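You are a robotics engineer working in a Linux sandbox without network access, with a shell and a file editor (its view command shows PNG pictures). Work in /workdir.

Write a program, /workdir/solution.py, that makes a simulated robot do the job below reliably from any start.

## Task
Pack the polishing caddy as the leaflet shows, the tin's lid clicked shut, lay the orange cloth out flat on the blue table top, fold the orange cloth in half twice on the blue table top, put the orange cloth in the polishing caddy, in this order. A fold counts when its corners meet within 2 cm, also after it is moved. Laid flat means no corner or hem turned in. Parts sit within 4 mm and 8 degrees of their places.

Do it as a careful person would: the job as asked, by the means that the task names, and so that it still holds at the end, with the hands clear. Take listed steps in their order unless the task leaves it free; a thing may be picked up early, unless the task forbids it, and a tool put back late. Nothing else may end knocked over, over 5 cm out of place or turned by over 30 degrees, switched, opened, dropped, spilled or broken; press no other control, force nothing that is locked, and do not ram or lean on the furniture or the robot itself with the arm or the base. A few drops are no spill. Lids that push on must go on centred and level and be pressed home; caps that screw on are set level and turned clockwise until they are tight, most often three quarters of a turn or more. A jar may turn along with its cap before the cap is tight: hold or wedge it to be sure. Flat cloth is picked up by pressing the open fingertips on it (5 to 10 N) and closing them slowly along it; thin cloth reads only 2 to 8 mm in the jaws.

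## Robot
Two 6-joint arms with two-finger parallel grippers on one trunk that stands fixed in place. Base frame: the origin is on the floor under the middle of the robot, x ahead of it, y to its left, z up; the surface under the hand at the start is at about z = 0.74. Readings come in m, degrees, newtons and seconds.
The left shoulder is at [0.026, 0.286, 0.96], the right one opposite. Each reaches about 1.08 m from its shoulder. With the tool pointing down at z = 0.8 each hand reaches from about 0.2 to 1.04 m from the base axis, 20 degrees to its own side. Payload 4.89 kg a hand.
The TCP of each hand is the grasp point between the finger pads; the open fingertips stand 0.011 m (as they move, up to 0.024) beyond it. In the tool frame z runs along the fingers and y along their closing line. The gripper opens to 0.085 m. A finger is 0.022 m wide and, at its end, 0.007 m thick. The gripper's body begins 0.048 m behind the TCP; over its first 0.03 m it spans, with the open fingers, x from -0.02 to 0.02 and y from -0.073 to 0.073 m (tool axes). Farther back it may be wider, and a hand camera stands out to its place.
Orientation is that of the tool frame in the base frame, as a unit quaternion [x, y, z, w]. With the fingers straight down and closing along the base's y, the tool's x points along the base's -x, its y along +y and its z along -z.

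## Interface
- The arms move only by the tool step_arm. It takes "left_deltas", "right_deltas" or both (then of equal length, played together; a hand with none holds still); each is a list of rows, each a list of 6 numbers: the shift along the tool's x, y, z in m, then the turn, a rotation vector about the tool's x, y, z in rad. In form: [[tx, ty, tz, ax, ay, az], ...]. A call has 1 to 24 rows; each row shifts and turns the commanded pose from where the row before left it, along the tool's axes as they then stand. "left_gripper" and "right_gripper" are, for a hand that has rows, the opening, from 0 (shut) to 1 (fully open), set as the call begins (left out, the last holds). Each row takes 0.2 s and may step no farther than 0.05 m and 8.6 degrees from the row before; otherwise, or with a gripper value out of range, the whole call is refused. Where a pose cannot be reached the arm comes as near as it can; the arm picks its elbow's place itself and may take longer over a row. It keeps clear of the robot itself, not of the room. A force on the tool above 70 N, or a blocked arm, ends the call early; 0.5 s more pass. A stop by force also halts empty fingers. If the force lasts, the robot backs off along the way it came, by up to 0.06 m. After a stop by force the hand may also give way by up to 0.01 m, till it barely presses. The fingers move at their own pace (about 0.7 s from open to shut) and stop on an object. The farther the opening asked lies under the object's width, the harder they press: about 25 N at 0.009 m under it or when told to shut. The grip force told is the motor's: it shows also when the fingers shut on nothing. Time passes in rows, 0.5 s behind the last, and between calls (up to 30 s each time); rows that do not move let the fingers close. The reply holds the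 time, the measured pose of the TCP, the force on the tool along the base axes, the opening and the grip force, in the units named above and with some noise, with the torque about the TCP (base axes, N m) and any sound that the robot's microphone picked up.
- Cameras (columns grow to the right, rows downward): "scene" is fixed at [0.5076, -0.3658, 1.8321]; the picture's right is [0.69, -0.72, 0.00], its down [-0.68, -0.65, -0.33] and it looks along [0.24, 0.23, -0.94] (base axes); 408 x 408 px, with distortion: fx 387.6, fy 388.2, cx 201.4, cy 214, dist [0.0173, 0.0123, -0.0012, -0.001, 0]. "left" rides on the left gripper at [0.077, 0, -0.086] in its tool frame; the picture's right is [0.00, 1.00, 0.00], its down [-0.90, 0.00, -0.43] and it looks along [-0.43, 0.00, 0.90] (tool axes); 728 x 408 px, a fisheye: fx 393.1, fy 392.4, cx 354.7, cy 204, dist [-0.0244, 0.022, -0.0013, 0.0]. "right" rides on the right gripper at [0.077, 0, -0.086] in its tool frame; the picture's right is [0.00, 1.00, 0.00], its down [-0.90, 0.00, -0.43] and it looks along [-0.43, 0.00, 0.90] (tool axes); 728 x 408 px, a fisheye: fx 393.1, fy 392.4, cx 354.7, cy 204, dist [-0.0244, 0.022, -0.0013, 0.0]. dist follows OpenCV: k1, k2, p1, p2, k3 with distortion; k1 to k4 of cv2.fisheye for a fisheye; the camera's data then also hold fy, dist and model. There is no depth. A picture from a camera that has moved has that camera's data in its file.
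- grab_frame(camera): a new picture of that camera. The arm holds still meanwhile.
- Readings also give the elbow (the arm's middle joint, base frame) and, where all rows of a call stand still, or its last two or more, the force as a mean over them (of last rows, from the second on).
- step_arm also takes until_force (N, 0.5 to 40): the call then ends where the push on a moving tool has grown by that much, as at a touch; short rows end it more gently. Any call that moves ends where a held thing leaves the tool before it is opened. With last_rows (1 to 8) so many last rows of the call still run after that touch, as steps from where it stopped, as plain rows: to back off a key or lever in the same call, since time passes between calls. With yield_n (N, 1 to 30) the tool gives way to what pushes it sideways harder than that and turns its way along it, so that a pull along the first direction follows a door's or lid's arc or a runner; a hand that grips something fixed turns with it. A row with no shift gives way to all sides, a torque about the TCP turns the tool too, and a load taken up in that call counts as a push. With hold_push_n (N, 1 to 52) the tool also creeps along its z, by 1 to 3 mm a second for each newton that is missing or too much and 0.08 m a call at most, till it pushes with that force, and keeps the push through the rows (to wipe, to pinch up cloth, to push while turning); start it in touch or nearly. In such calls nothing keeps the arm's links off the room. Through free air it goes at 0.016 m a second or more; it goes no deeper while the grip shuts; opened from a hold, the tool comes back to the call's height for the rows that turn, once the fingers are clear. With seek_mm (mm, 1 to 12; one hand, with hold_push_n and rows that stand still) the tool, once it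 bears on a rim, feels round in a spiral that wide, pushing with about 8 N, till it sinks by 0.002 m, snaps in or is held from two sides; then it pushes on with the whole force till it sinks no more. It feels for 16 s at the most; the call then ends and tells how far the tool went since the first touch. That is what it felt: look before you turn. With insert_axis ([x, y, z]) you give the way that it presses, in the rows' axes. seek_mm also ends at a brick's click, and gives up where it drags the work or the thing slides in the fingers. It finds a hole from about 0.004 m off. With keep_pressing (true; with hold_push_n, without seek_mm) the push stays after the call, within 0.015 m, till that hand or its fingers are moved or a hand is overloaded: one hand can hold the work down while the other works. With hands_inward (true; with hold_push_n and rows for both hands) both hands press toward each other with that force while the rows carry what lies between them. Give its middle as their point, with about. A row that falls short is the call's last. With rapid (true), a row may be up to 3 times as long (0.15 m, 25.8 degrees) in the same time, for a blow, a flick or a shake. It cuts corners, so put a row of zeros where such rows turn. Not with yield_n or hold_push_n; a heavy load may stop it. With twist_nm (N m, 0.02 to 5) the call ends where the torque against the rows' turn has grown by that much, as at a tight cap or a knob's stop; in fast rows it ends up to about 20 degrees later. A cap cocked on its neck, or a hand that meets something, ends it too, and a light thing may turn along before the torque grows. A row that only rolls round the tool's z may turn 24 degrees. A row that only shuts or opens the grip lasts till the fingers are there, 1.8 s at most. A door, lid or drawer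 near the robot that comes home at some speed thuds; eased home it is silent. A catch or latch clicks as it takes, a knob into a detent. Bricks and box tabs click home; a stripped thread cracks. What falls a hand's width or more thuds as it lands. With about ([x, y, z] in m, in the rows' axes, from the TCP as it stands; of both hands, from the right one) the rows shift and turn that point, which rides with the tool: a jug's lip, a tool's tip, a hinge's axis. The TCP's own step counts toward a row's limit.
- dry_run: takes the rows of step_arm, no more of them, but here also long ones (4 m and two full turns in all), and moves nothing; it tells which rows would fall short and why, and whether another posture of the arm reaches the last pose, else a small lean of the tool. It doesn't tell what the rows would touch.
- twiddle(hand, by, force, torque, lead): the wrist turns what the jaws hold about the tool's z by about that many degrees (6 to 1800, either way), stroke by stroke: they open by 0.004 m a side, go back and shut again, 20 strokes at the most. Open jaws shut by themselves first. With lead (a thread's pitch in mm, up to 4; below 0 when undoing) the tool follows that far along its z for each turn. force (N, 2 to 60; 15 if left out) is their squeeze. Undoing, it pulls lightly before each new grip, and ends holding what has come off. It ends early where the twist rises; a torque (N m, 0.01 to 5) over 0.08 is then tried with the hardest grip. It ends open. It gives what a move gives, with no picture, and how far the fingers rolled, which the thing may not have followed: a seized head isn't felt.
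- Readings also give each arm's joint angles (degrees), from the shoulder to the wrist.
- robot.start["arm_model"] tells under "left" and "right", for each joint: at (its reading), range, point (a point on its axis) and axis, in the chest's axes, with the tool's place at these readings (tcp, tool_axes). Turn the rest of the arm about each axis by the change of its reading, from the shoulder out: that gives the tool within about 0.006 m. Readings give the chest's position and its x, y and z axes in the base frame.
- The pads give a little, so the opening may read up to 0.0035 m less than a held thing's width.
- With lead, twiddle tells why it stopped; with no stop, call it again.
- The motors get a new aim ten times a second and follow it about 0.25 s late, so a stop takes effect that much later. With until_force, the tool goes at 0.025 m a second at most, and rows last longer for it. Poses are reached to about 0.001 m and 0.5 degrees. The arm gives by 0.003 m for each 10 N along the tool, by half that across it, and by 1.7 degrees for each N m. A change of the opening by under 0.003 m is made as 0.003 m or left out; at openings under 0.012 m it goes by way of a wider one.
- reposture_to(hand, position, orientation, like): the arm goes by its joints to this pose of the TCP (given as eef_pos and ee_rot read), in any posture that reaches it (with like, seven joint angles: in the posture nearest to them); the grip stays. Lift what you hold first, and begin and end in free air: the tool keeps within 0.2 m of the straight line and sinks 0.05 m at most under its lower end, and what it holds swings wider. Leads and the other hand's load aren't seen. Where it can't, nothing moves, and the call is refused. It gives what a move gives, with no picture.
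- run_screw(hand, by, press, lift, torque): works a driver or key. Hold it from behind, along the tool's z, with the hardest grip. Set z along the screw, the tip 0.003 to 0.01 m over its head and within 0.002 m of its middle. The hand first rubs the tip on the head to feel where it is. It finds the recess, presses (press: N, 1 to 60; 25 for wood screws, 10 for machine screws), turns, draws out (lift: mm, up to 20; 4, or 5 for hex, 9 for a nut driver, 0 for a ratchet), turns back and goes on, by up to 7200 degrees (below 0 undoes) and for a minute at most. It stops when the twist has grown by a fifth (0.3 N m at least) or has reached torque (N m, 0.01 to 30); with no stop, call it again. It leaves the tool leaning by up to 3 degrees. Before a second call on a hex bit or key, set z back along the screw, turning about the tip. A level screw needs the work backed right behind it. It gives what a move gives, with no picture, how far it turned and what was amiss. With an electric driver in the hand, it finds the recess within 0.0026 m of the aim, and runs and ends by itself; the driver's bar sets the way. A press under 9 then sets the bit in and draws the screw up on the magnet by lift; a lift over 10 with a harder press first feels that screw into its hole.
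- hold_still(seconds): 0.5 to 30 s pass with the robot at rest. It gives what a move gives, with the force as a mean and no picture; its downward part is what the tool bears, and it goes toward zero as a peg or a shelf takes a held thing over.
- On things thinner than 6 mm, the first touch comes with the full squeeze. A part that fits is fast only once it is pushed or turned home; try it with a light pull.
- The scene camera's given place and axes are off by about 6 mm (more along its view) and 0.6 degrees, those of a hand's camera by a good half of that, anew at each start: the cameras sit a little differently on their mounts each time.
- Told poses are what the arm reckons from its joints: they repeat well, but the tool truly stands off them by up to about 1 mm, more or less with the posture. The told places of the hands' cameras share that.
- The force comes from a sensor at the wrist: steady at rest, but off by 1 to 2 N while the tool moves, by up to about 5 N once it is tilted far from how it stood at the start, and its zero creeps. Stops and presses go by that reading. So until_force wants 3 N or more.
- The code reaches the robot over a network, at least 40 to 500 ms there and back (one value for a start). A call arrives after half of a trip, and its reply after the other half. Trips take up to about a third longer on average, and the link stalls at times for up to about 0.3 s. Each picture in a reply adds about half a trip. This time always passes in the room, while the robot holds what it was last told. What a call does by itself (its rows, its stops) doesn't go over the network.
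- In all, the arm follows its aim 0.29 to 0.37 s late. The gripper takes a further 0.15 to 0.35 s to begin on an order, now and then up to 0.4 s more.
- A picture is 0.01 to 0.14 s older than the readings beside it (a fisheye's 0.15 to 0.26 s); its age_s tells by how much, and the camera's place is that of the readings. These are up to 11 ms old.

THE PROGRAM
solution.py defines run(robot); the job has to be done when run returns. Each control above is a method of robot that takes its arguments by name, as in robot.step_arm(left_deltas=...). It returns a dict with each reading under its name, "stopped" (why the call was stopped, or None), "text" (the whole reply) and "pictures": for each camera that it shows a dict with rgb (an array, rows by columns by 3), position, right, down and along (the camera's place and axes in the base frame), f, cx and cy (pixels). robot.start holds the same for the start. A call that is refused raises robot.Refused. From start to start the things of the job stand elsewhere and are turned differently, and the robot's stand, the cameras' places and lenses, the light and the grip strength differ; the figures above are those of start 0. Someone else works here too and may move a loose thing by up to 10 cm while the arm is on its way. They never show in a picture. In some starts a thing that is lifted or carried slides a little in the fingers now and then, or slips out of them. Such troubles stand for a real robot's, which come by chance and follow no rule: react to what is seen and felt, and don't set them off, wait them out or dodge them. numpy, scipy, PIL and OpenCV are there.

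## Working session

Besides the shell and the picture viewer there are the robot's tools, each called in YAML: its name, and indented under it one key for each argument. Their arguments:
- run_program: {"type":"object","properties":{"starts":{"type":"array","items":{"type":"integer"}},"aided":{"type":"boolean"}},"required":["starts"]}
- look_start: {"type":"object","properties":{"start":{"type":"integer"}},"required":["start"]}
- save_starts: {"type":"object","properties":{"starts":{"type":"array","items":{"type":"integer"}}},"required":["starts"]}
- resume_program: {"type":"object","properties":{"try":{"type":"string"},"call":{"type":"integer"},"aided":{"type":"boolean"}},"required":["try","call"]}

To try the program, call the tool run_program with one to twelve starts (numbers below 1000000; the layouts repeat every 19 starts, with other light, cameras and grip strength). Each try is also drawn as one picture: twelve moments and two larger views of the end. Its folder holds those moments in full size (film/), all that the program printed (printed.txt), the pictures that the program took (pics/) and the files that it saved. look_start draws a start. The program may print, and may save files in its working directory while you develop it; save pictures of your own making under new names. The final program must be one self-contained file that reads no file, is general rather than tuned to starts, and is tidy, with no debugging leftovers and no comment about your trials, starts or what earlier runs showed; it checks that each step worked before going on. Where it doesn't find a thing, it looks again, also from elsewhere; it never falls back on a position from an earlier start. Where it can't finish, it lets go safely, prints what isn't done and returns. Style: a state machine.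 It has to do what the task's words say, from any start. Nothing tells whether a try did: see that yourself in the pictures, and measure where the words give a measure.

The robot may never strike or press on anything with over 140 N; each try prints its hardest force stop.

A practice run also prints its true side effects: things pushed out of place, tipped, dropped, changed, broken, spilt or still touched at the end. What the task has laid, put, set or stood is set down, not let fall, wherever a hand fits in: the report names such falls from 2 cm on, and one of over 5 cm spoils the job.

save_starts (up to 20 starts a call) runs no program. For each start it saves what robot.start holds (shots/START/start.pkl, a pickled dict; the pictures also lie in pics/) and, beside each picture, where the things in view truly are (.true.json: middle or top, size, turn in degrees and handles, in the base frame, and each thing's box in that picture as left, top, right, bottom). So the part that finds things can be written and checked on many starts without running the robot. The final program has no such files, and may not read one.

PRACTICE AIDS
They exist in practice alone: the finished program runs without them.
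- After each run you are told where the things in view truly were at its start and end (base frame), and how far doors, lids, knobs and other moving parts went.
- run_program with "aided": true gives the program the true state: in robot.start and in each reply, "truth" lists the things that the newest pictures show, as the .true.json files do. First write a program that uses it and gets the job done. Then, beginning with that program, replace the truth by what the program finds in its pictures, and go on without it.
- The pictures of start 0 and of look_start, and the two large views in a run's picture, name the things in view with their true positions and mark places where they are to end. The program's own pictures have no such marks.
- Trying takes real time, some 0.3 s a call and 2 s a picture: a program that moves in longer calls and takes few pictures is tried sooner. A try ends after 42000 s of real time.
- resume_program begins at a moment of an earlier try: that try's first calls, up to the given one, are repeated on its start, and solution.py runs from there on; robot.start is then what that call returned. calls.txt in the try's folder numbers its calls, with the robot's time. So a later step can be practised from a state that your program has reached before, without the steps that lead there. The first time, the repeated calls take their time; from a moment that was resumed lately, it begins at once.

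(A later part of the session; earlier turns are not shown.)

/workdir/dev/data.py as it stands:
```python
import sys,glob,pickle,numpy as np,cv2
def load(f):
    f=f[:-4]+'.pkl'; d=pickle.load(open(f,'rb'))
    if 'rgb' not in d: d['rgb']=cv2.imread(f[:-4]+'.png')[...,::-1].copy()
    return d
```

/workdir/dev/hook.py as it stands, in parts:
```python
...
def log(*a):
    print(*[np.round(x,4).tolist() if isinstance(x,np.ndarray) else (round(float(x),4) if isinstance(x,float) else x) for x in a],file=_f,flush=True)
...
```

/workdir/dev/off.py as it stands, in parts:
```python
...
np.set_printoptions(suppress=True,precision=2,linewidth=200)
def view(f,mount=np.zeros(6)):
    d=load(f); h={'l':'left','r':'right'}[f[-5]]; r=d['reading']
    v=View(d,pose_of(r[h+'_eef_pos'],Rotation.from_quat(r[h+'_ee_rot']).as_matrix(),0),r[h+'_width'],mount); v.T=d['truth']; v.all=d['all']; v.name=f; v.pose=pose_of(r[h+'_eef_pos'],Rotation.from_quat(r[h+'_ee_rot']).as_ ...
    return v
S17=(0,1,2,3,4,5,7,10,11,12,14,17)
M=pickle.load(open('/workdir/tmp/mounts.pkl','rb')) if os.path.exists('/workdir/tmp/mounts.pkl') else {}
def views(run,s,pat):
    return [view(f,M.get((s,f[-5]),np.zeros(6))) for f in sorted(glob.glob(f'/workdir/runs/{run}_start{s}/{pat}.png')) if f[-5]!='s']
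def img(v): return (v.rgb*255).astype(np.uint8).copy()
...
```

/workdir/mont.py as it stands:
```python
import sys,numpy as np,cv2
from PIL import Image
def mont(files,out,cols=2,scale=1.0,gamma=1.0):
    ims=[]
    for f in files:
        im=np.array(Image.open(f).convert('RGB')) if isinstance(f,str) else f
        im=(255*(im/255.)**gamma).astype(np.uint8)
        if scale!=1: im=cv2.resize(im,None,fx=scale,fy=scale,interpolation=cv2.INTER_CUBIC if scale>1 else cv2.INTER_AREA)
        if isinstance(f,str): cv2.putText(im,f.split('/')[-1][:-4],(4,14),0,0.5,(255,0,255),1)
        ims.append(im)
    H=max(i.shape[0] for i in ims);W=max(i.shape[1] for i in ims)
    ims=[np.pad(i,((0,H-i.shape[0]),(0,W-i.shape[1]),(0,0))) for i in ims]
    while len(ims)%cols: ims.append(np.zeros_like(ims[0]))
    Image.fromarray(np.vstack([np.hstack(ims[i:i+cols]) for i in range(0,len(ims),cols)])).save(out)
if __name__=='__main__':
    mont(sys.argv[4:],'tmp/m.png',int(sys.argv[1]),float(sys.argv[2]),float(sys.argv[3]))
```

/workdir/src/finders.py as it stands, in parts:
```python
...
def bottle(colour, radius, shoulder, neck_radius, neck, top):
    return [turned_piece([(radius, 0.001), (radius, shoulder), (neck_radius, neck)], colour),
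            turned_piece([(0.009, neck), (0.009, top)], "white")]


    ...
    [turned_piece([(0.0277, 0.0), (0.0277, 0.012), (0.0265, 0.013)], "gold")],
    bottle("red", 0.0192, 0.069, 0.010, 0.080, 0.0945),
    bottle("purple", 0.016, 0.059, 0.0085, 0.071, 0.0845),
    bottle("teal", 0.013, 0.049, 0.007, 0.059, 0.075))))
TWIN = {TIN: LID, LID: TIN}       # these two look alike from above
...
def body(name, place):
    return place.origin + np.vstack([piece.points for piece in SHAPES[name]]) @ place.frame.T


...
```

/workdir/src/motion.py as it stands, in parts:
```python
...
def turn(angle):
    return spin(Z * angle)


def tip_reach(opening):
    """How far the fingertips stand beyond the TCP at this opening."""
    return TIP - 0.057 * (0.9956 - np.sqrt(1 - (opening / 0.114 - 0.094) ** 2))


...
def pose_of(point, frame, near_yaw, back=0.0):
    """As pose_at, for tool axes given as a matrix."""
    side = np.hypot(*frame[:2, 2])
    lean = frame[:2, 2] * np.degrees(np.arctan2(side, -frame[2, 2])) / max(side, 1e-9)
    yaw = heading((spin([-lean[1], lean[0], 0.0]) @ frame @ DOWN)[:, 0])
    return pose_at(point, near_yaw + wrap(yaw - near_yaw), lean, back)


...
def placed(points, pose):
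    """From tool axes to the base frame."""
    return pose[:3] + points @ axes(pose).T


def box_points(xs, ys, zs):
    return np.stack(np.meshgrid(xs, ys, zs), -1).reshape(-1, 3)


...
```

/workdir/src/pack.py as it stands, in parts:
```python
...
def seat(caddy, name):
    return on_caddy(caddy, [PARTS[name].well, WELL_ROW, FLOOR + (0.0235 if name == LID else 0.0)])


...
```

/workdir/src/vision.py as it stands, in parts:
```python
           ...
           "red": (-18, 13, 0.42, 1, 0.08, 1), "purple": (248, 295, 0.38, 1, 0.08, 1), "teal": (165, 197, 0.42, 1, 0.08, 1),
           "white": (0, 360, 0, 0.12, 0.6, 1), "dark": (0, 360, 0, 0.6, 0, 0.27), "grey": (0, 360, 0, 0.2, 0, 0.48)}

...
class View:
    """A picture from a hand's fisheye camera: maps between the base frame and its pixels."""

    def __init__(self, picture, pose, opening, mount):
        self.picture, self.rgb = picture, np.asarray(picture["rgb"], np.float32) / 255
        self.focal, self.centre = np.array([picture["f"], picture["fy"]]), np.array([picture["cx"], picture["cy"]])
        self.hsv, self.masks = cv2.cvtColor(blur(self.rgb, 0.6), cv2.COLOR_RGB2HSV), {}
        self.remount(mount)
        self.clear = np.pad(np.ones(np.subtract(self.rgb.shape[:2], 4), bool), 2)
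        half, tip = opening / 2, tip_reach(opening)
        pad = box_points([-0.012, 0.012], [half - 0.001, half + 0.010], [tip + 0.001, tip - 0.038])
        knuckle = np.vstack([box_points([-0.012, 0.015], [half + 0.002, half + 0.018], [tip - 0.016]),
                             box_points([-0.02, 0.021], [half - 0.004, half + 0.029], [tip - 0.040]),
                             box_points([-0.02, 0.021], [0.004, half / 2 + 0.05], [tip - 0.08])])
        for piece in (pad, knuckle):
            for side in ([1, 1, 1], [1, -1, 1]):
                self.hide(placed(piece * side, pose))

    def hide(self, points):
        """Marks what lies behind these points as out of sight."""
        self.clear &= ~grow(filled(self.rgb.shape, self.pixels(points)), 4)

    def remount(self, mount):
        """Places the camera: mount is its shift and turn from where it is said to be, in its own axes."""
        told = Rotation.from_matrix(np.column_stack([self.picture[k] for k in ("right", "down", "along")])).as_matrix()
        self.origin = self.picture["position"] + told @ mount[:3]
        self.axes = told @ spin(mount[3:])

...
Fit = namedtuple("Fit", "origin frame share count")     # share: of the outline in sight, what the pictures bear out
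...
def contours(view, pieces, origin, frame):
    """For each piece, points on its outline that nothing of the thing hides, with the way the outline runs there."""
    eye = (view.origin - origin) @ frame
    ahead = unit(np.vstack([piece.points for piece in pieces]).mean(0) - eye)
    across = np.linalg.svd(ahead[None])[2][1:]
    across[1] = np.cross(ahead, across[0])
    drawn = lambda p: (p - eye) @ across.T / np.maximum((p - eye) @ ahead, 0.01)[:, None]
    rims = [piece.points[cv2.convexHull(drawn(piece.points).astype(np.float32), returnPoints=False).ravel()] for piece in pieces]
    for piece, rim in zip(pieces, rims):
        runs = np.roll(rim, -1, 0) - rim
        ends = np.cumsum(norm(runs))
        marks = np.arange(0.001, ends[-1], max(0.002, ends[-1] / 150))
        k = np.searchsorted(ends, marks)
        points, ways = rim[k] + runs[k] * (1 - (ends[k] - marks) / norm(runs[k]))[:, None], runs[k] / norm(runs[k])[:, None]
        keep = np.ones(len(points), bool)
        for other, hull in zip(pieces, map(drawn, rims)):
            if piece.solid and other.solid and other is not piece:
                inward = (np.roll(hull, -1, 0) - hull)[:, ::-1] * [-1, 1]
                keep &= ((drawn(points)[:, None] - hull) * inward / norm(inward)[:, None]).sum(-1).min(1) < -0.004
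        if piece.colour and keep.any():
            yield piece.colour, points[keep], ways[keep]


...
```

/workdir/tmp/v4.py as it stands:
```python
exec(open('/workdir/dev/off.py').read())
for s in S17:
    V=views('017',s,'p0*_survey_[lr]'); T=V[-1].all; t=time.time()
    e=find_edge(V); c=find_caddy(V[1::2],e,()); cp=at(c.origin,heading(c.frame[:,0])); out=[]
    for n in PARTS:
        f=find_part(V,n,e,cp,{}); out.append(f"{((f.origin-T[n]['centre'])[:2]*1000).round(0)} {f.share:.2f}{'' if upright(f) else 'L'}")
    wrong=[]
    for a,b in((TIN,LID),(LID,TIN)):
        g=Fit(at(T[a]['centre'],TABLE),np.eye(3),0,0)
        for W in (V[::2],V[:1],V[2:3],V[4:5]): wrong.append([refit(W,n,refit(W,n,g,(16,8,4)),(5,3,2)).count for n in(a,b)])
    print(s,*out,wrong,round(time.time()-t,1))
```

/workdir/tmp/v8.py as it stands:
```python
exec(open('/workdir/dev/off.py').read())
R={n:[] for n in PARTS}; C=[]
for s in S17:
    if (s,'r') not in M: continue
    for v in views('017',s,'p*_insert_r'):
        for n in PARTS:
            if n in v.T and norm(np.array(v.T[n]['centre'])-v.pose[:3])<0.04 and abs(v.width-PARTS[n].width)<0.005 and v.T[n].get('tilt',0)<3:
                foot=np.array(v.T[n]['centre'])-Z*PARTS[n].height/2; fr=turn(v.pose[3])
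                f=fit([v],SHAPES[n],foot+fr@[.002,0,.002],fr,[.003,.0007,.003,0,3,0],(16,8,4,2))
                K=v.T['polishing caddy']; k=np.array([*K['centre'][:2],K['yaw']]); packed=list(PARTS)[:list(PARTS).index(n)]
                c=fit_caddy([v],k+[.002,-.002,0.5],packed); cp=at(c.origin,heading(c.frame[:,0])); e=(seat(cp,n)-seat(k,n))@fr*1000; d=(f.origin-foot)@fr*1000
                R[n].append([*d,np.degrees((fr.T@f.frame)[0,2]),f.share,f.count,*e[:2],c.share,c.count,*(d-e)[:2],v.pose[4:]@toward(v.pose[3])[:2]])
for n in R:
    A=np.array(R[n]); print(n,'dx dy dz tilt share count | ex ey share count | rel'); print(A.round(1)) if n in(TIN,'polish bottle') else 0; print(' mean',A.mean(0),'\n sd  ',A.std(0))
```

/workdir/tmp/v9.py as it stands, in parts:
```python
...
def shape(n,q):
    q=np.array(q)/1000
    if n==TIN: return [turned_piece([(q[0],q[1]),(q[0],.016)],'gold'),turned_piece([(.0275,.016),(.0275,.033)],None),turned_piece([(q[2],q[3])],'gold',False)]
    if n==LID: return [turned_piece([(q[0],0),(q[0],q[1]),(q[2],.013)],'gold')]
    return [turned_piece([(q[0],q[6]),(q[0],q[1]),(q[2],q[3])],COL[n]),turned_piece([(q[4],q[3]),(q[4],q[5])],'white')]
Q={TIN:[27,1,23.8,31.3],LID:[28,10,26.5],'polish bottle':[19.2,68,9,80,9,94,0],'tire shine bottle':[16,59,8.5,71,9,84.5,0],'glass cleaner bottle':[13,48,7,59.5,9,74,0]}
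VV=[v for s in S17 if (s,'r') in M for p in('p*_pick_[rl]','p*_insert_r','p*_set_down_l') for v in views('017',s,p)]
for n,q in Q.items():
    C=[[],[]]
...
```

View /workdir/tmp/m.png

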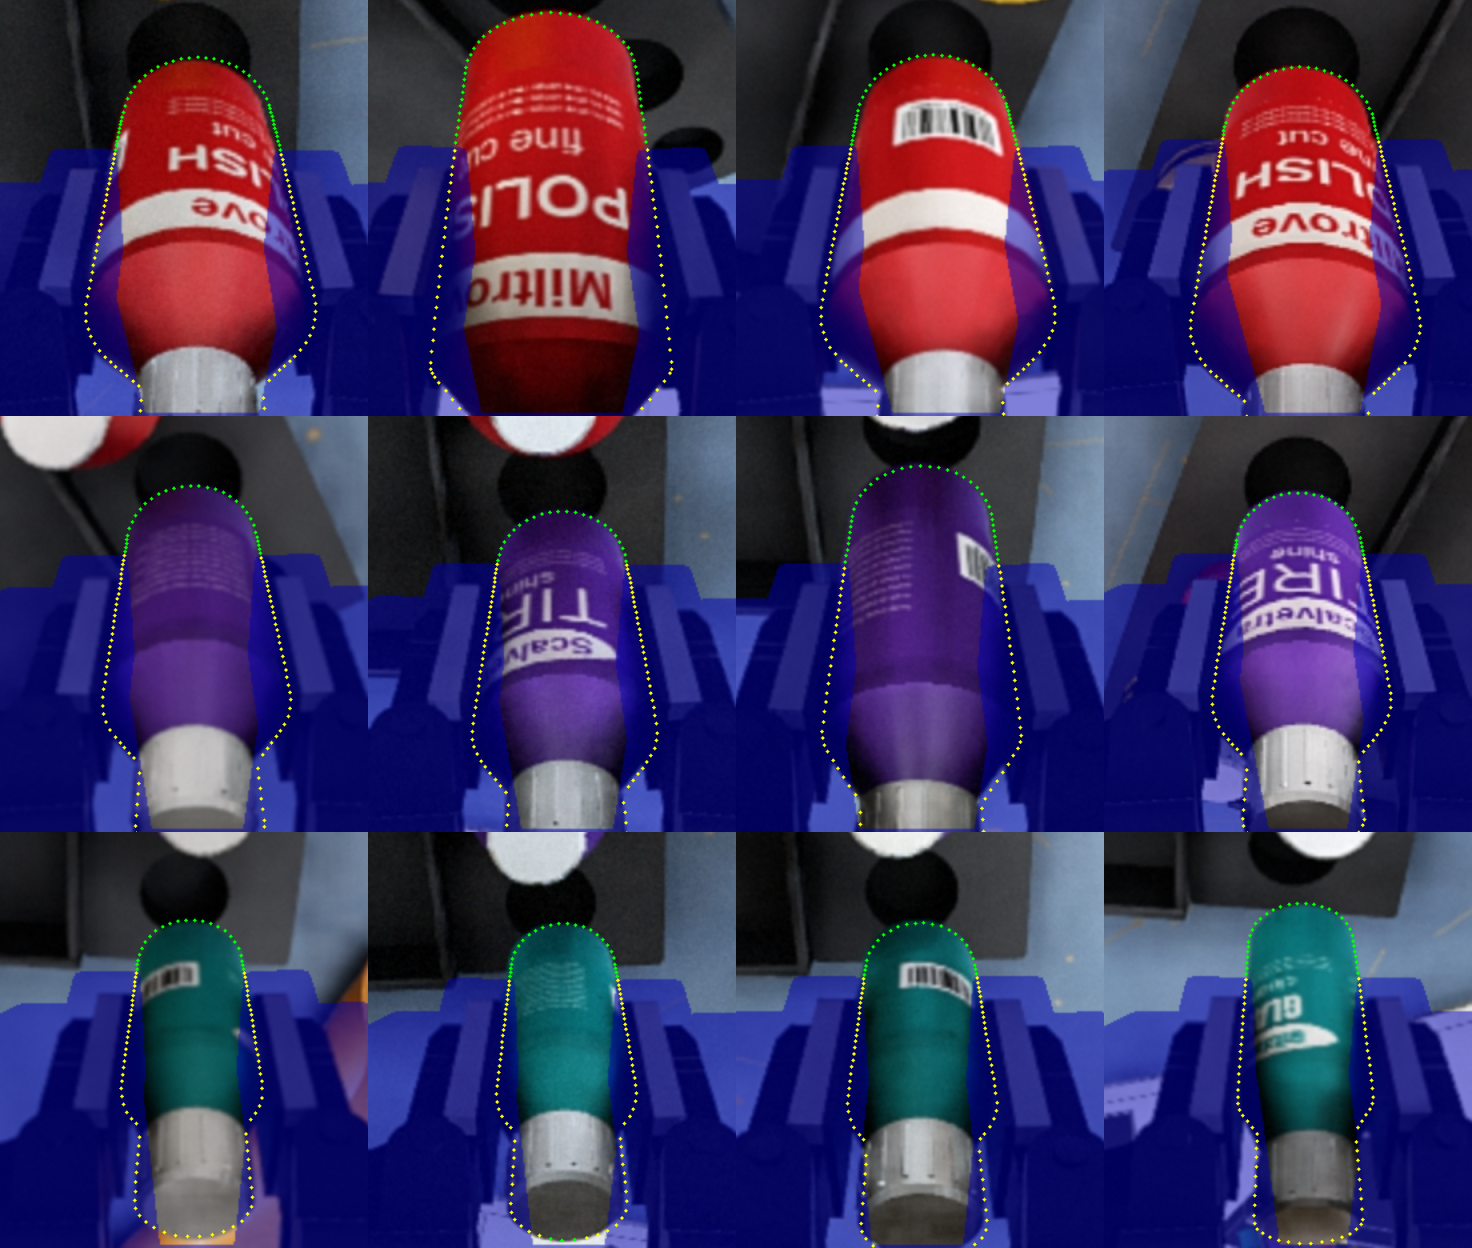

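```bash
cd /workdir && python3 - <<'EOF'
s=open('src/vision.py').read()
s=s.replace('''    def __init__(self, picture, pose, opening, mount):''','''    def __init__(self, picture, mount):''')
a=s.index("        half, tip = opening / 2, tip_reach(opening)\n        pad ="); b=s.index('    def hide(self')
s=s[:a]+'\n'+s[b:]
s=s.replace('''    def remount(self, mount):''','''    def hide_fingers(self, pose, opening):
        half, tip = opening / 2, tip_reach(opening)
        pad = box_points([-0.012, 0.012], [half - 0.001, half + 0.010], [tip + 0.001, tip - 0.038])
        knuckle = np.vstack([box_points([-0.012, 0.015], [half + 0.002, half + 0.018], [tip - 0.016]),
                             box_points([-0.02, 0.021], [half - 0.004, half + 0.029], [tip - 0.040]),
                             box_points([-0.02, 0.021], [0.004, half / 2 + 0.05], [tip - 0.08])])
        for piece, side in product((pad, knuckle), ([1, 1, 1], [1, -1, 1])):
            self.hide(placed(piece * side, pose))

    def remount(self, mount):''')
s=s.replace('''    for piece, rim in zip(pieces, rims):
''','''    for i, (piece, rim) in enumerate(zip(pieces, rims)):
''').replace('''        for other, hull in zip(pieces, map(drawn, rims)):
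            if piece.solid and other.solid and other is not piece:
''','''        for j, (other, hull) in enumerate(zip(pieces, map(drawn, rims))):
            if piece.solid and other.solid and (j > i or j < i and other.colour == piece.colour):
''').replace('''    """For each piece, points on its outline that nothing of the thing hides, with the way the outline runs there."""''','''    """For each piece, points on its outline that no later or like piece hides, with the way the outline runs there."""''')
s=s.replace('''           "white": (0, 360, 0, 0.12, 0.6, 1), "dark"''','''           "white": (0, 360, 0, 0.12, 0.6, 1), "pale": (0, 360, 0, 0.14, 0.3, 1),
           "dark"''')
open('src/vision.py','w').write(s)
s=open('src/finders.py').read()
s=s.replace('(0.009, top)], "white")','(0.009, top)], "pale")')
open('src/finders.py','w').write(s)
s=open('dev/off.py').read()
s=s.replace("def view(f,mount=np.zeros(6)):","def view(f,mount=np.zeros(6),hide=True):").replace("v=View(d,pose_of(r[h+'_eef_pos'],Rotation.from_quat(r[h+'_ee_rot']).as_matrix(),0),r[h+'_width'],mount)","v=View(d,d.get('mount',mount))").replace("    return v\n","    if hide: v.hide_fingers(v.pose,v.width)\n    return v\n").replace("def views(run,s,pat):","def views(run,s,pat,hide=True):").replace("np.zeros(6))) for f in","np.zeros(6)),hide) for f in")
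open('dev/off.py','w').write(s)
s=open('tmp/v8.py').read()
s=s.replace("'p*_insert_r')","'p*_insert_r',False)").replace("                c=fit_caddy","                v.hide_fingers(v.pose,v.width); v.hide(body(n,f))\n                for m in packed: v.hide(body(m,Fit(seat(k,m),np.eye(3),0,0)))\n                c=fit_caddy")
open('tmp/v8.py','w').write(s)
EOF
python3 tmp/v8.py | grep -A1 -E "mean"; python3 tmp/v4.py | cut -c1-100
sed -i "s/for s in S17 if (s,'r') in M for p in('p\*_pick_\[rl\]','p\*_insert_r','p\*_set_down_l') for v in views('017',s,p)/for s in S17 if (s,'r') in M for p in('p*_pick_[rl]','p*_insert_r','p*_set_down_l') for v in views('017',s,p,'pick' in p)/; s/'white')\]/'pale')]/; s/^for n,q in Q.items():/for n,q in list(Q.items())[2:]:/" tmp/v9.py; timeout 400 python3 tmp/v9.py
```

```text
 mean [ -0.38   0.06   0.56  -0.11   0.91 101.55   0.28   0.17   0.88 265.09  -0.65  -0.11   3.71] 
 sd   [ 0.67  0.68  0.71  0.22  0.07  7.55  1.36  0.77  0.04 33.43  1.24  0.64  8.82]
--
 mean [  0.42   0.14  -0.62  -2.03   0.72  71.2    0.02  -0.18   0.93 236.9    0.4    0.32   3.  ] 
 sd   [ 0.4   0.52  0.52  1.06  0.06  5.58  0.81  1.04  0.03 20.84  0.75  1.2   9.01]
--
 mean [  0.93   0.16  -2.08   2.27   0.65  86.89  -0.05  -0.15   0.84 137.44   0.98   0.31   6.49] 
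 sd   [ 0.69  0.61  0.56  0.55  0.06 11.3   0.82  0.99  0.08 36.5   1.12  0.78  9.42]
--
 mean [  2.25   0.32  -6.74   6.18   0.62  77.67  -0.37   0.46   0.84 106.56   2.62  -0.14   4.32] 
 sd   [ 2.16  0.98  5.65  5.8   0.15 17.61  1.2   1.05  0.05 43.33  2.36  1.45  6.98]
--
 mean [  3.58   0.61 -10.21  10.17   0.5   60.89  -0.51   0.28   0.87  96.     4.1    0.33   4.45] 
 sd   [ 3.85  0.93  9.23  6.97  0.1  10.52  0.84  1.16  0.08 15.53  4.07  1.16  6.82]
0 [ 0. -1.] 0.95 [ 2. -1.] 1.00 [ 1. -1.] 0.91 [ 1. -1.] 0.96 [ 0. -0.] 0.90 [[312, 150], [104, 54],
1 [ 0. -1.] 0.83 [-0. -1.] 0.98 [-1. -0.] 0.94 [-0. -0.] 0.95 [-0. -0.] 0.97 [[236, 138], [68, 52], 
2 [0. 0.] 0.83 [-0. -0.] 0.97 [0. 1.] 0.92 [-0.  0.] 0.97 [-0.  1.] 0.93 [[200, 109], [70, 46], [86,
3 [0. 1.] 0.92 [0. 0.] 0.98 [1. 0.] 0.93 [ 0. -0.] 0.97 [-0.  1.] 0.94 [[280, 137], [93, 48], [91, 4
4 [-0.  0.] 0.87 [-1.  0.] 0.99 [-1.  0.] 0.85 [-0. -1.] 0.94 [-0. -1.] 0.89 [[251, 135], [69, 57], 
5 [ 0. -2.] 0.86 [ 1. -1.] 0.97 [ 0. -1.] 0.93 [ 1. -1.] 0.96 [ 1. -0.] 0.92 [[276, 171], [92, 61], 
7 [-0. -0.] 0.86 [-0.  0.] 0.97 [0. 0.] 0.92 [-0.  0.] 0.93 [1. 0.] 0.94 [[280, 155], [90, 55], [98,
10 [1. 1.] 0.87 [0. 1.] 0.94 [2. 2.] 0.90 [1. 1.] 0.92 [1. 1.] 0.97 [[199, 128], [16, 16], [96, 49],
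11 [-0. -0.] 0.85 [-0.  0.] 1.00 [ 1. -0.] 0.91 [1. 1.] 0.97 [1. 0.] 0.90 [[285, 168], [103, 53], [9
12 [-1. -1.] 0.85 [-1. -0.] 0.99 [-0.  0.] 0.89 [-0.  0.] 0.90 [-0.  0.] 0.91 [[258, 158], [74, 53],
14 [-0.  1.] 0.74 [-0.  0.] 0.99 [0. 0.] 0.73 [-0.  0.] 0.96 [0. 1.] 0.93 [[150, 61], [52, 26], [94,
17 [1. 0.] 0.92 [ 1. -1.] 1.00 [1. 0.] 0.88 [1. 0.] 0.94 [ 1. -0.] 0.93 [[200, 98], [97, 45], [62, 3
polish bottle 21 [19.2  68.25  9.   81.    9.   94.    2.  ] 0.835 0.769
tire shine bottle 25 [16.   58.    8.5  71.5   9.   84.5   0.75] 0.797 0.777
glass cleaner bottle 32 [13.   49.25  6.   61.5   9.   74.5   1.  ] 0.886 0.83
```

```bash
cd /workdir && python3 - <<'EOF'
exec(open('/workdir/dev/off.py').read())
import re,ast
for s in S17:
    out=[]
    L=open(f'runs/017_start{s}/log.txt').read().split('\n'); yaw=0
    for l in L:
        m=re.match(r'insert (.*) (\S+) (-?\d+)$',l)
        if m: yaw=int(m[3])
        m=re.match(r'inhand ([a-z ]+) (\[.*?\]) (\S+) off',l)
        if m: out.append(f"{m[1][:4]} {(np.array(eval(m[2]))@turn(yaw)*1000).round(0)} t{m[3]}")
    print(s,*out,sep=' | ')
EOF
sed -i "s/'p\*_insert_r',False)/'p*_insert_r')/" tmp/v8.py; python3 - <<'EOF'
s=open('/workdir/src/finders.py').read()
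s=s.replace('''    bottle("red", 0.0192, 0.069, 0.010, 0.080, 0.0945),
    bottle("purple", 0.016, 0.059, 0.0085, 0.071, 0.0845),
    bottle("teal", 0.013, 0.049, 0.007, 0.059, 0.075))))''','''    bottle("red", 0.019, 0.0685, 0.009, 0.081, 0.0945),
    bottle("purple", 0.0158, 0.0585, 0.0085, 0.0715, 0.0845),
    bottle("teal", 0.013, 0.049, 0.0065, 0.0612, 0.0745))))''')
open('/workdir/src/finders.py','w').write(s)
EOF
python3 tmp/v8.py | tail -18
```

```text
0 | wax  [-1. -0.  0.] t0 | wax  [2. 0. 0.] t0 | poli [ 2.  1. -1.] t1 | tire [-2. -0.  0.] t0 | glas [-0.  0.  0.] t0
1 | wax  [-0.  0.  0.] t0 | wax  [ 2. -2. -2.] t0 | poli [-1.  0.  0.] t0 | tire [2. 1. 2.] t0 | glas [-1.  1. -1.] t0
2 | wax  [ 1. -1. -1.] t0 | wax  [-2.  0. -2.] t0 | poli [-1.  0.  0.] t0 | tire [ 0. -0.  0.] t0 | glas [0. 2. 0.] t0
3 | wax  [-1.  0. -1.] t0 | wax  [ 0.  0. -0.] t0 | poli [-2. -1.  1.] t0 | tire [ 0.  2. -1.] t1 | glas [ 3.  0. -1.] t0
4 | wax  [-0.  0. -1.] t0 | wax  [-1.  1. -0.] t0 | poli [0. 0. 0.] t0 | tire [-2.  0.  0.] t0 | glas [ 0. -0. -1.] t0
5 | wax  [-0.  1. -2.] t0 | wax  [-1. -1.  0.] t0 | poli [-2.  1.  0.] t0 | tire [ 1. -0.  0.] t0 | glas [1. 0. 0.] t0
7 | wax  [-1. -1.  1.] t0 | wax  [-1.  4. -2.] t0 | poli [ 2. -2. -4.] t1 | tire [ 1.  1. -1.] t1 | glas [2. 1. 0.] t0
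10 | wax  [2. 1. 0.] t0 | wax  [-0. -1.  0.] t0 | poli [-2. -0. -2.] t0 | tire [ 1. -0. -3.] t1 | glas [-2.  0.  4.] t1
11 | wax  [-1.  1. -3.] t0
12 | wax  [ 1.  1. -2.] t2 | wax  [-1. -1.  0.] t0 | poli [-1. -1.  0.] t0 | tire [-1. -0. -1.] t0 | glas [-3.  1.  0.] t0
14
17 | wax  [-1. -0.  0.] t0 | wax  [-2. -1. -0.] t0
polish bottle dx dy dz tilt share count | ex ey share count | rel
[[  1.5   0.3  -5.7   4.2   0.9  38.    0.7  -0.2   0.8  99.    0.8   0.5  -0.7]
 [  0.9  -0.9  -0.9   0.8   1.   56.    0.5  -1.    0.9 105.    0.5   0.    0.1]
 [  1.5  -0.1  -1.4  -4.4   1.   51.   -0.9  -1.5   0.8 161.    2.4   1.4  19.6]
 [  0.9   0.6  -2.3   1.8   1.   57.   -0.7  -1.1   1.   83.    1.5   1.7   0. ]
 [  0.7  -0.7  -3.    2.7   1.   46.    0.2  -0.3   0.9 182.    0.5  -0.4   0.3]
 [  0.9   0.3  -3.1   2.2   1.   58.   -0.9   0.8   0.7 146.    1.8  -0.5  -0.2]
 [  1.1   0.1  -5.6   3.8   0.9  44.    1.1   0.3   0.9 192.   -0.   -0.2  -0.5]
 [  0.9   1.2  -0.8   2.6   0.8  58.    0.7   1.9   0.7 114.    0.2  -0.7  19.8]
 [  4.2   0.4  -4.7  -3.8   0.7  54.   -1.3  -0.3   0.8 158.    5.5   0.6  20. ]]
 mean [  1.4    0.12  -3.07   1.11   0.91  51.33  -0.05  -0.15   0.84 137.78   1.45   0.27   6.49] 
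 sd   [ 1.03  0.6   1.8   2.94  0.11  6.75  0.82  0.99  0.08 36.6   1.6   0.8   9.42]
tire shine bottle dx dy dz tilt share count | ex ey share count | rel
 mean [  0.51   0.07  -2.61   1.74   0.89  41.89  -0.42   0.47   0.84 106.56   0.93  -0.4    4.32] 
 sd   [ 1.2   0.46  2.9   1.64  0.07  5.4   1.13  1.02  0.05 43.23  1.52  0.83  6.98]
glass cleaner bottle dx dy dz tilt share count | ex ey share count | rel
 mean [-0.47  0.07  0.74  0.11  0.9  36.44 -0.52  0.28  0.88 95.78  0.05 -0.21  4.45] 
 sd   [ 0.83  0.69  0.96  0.51  0.06  4.86  0.84  1.16  0.07 15.43  0.97  0.81  6.82]
```

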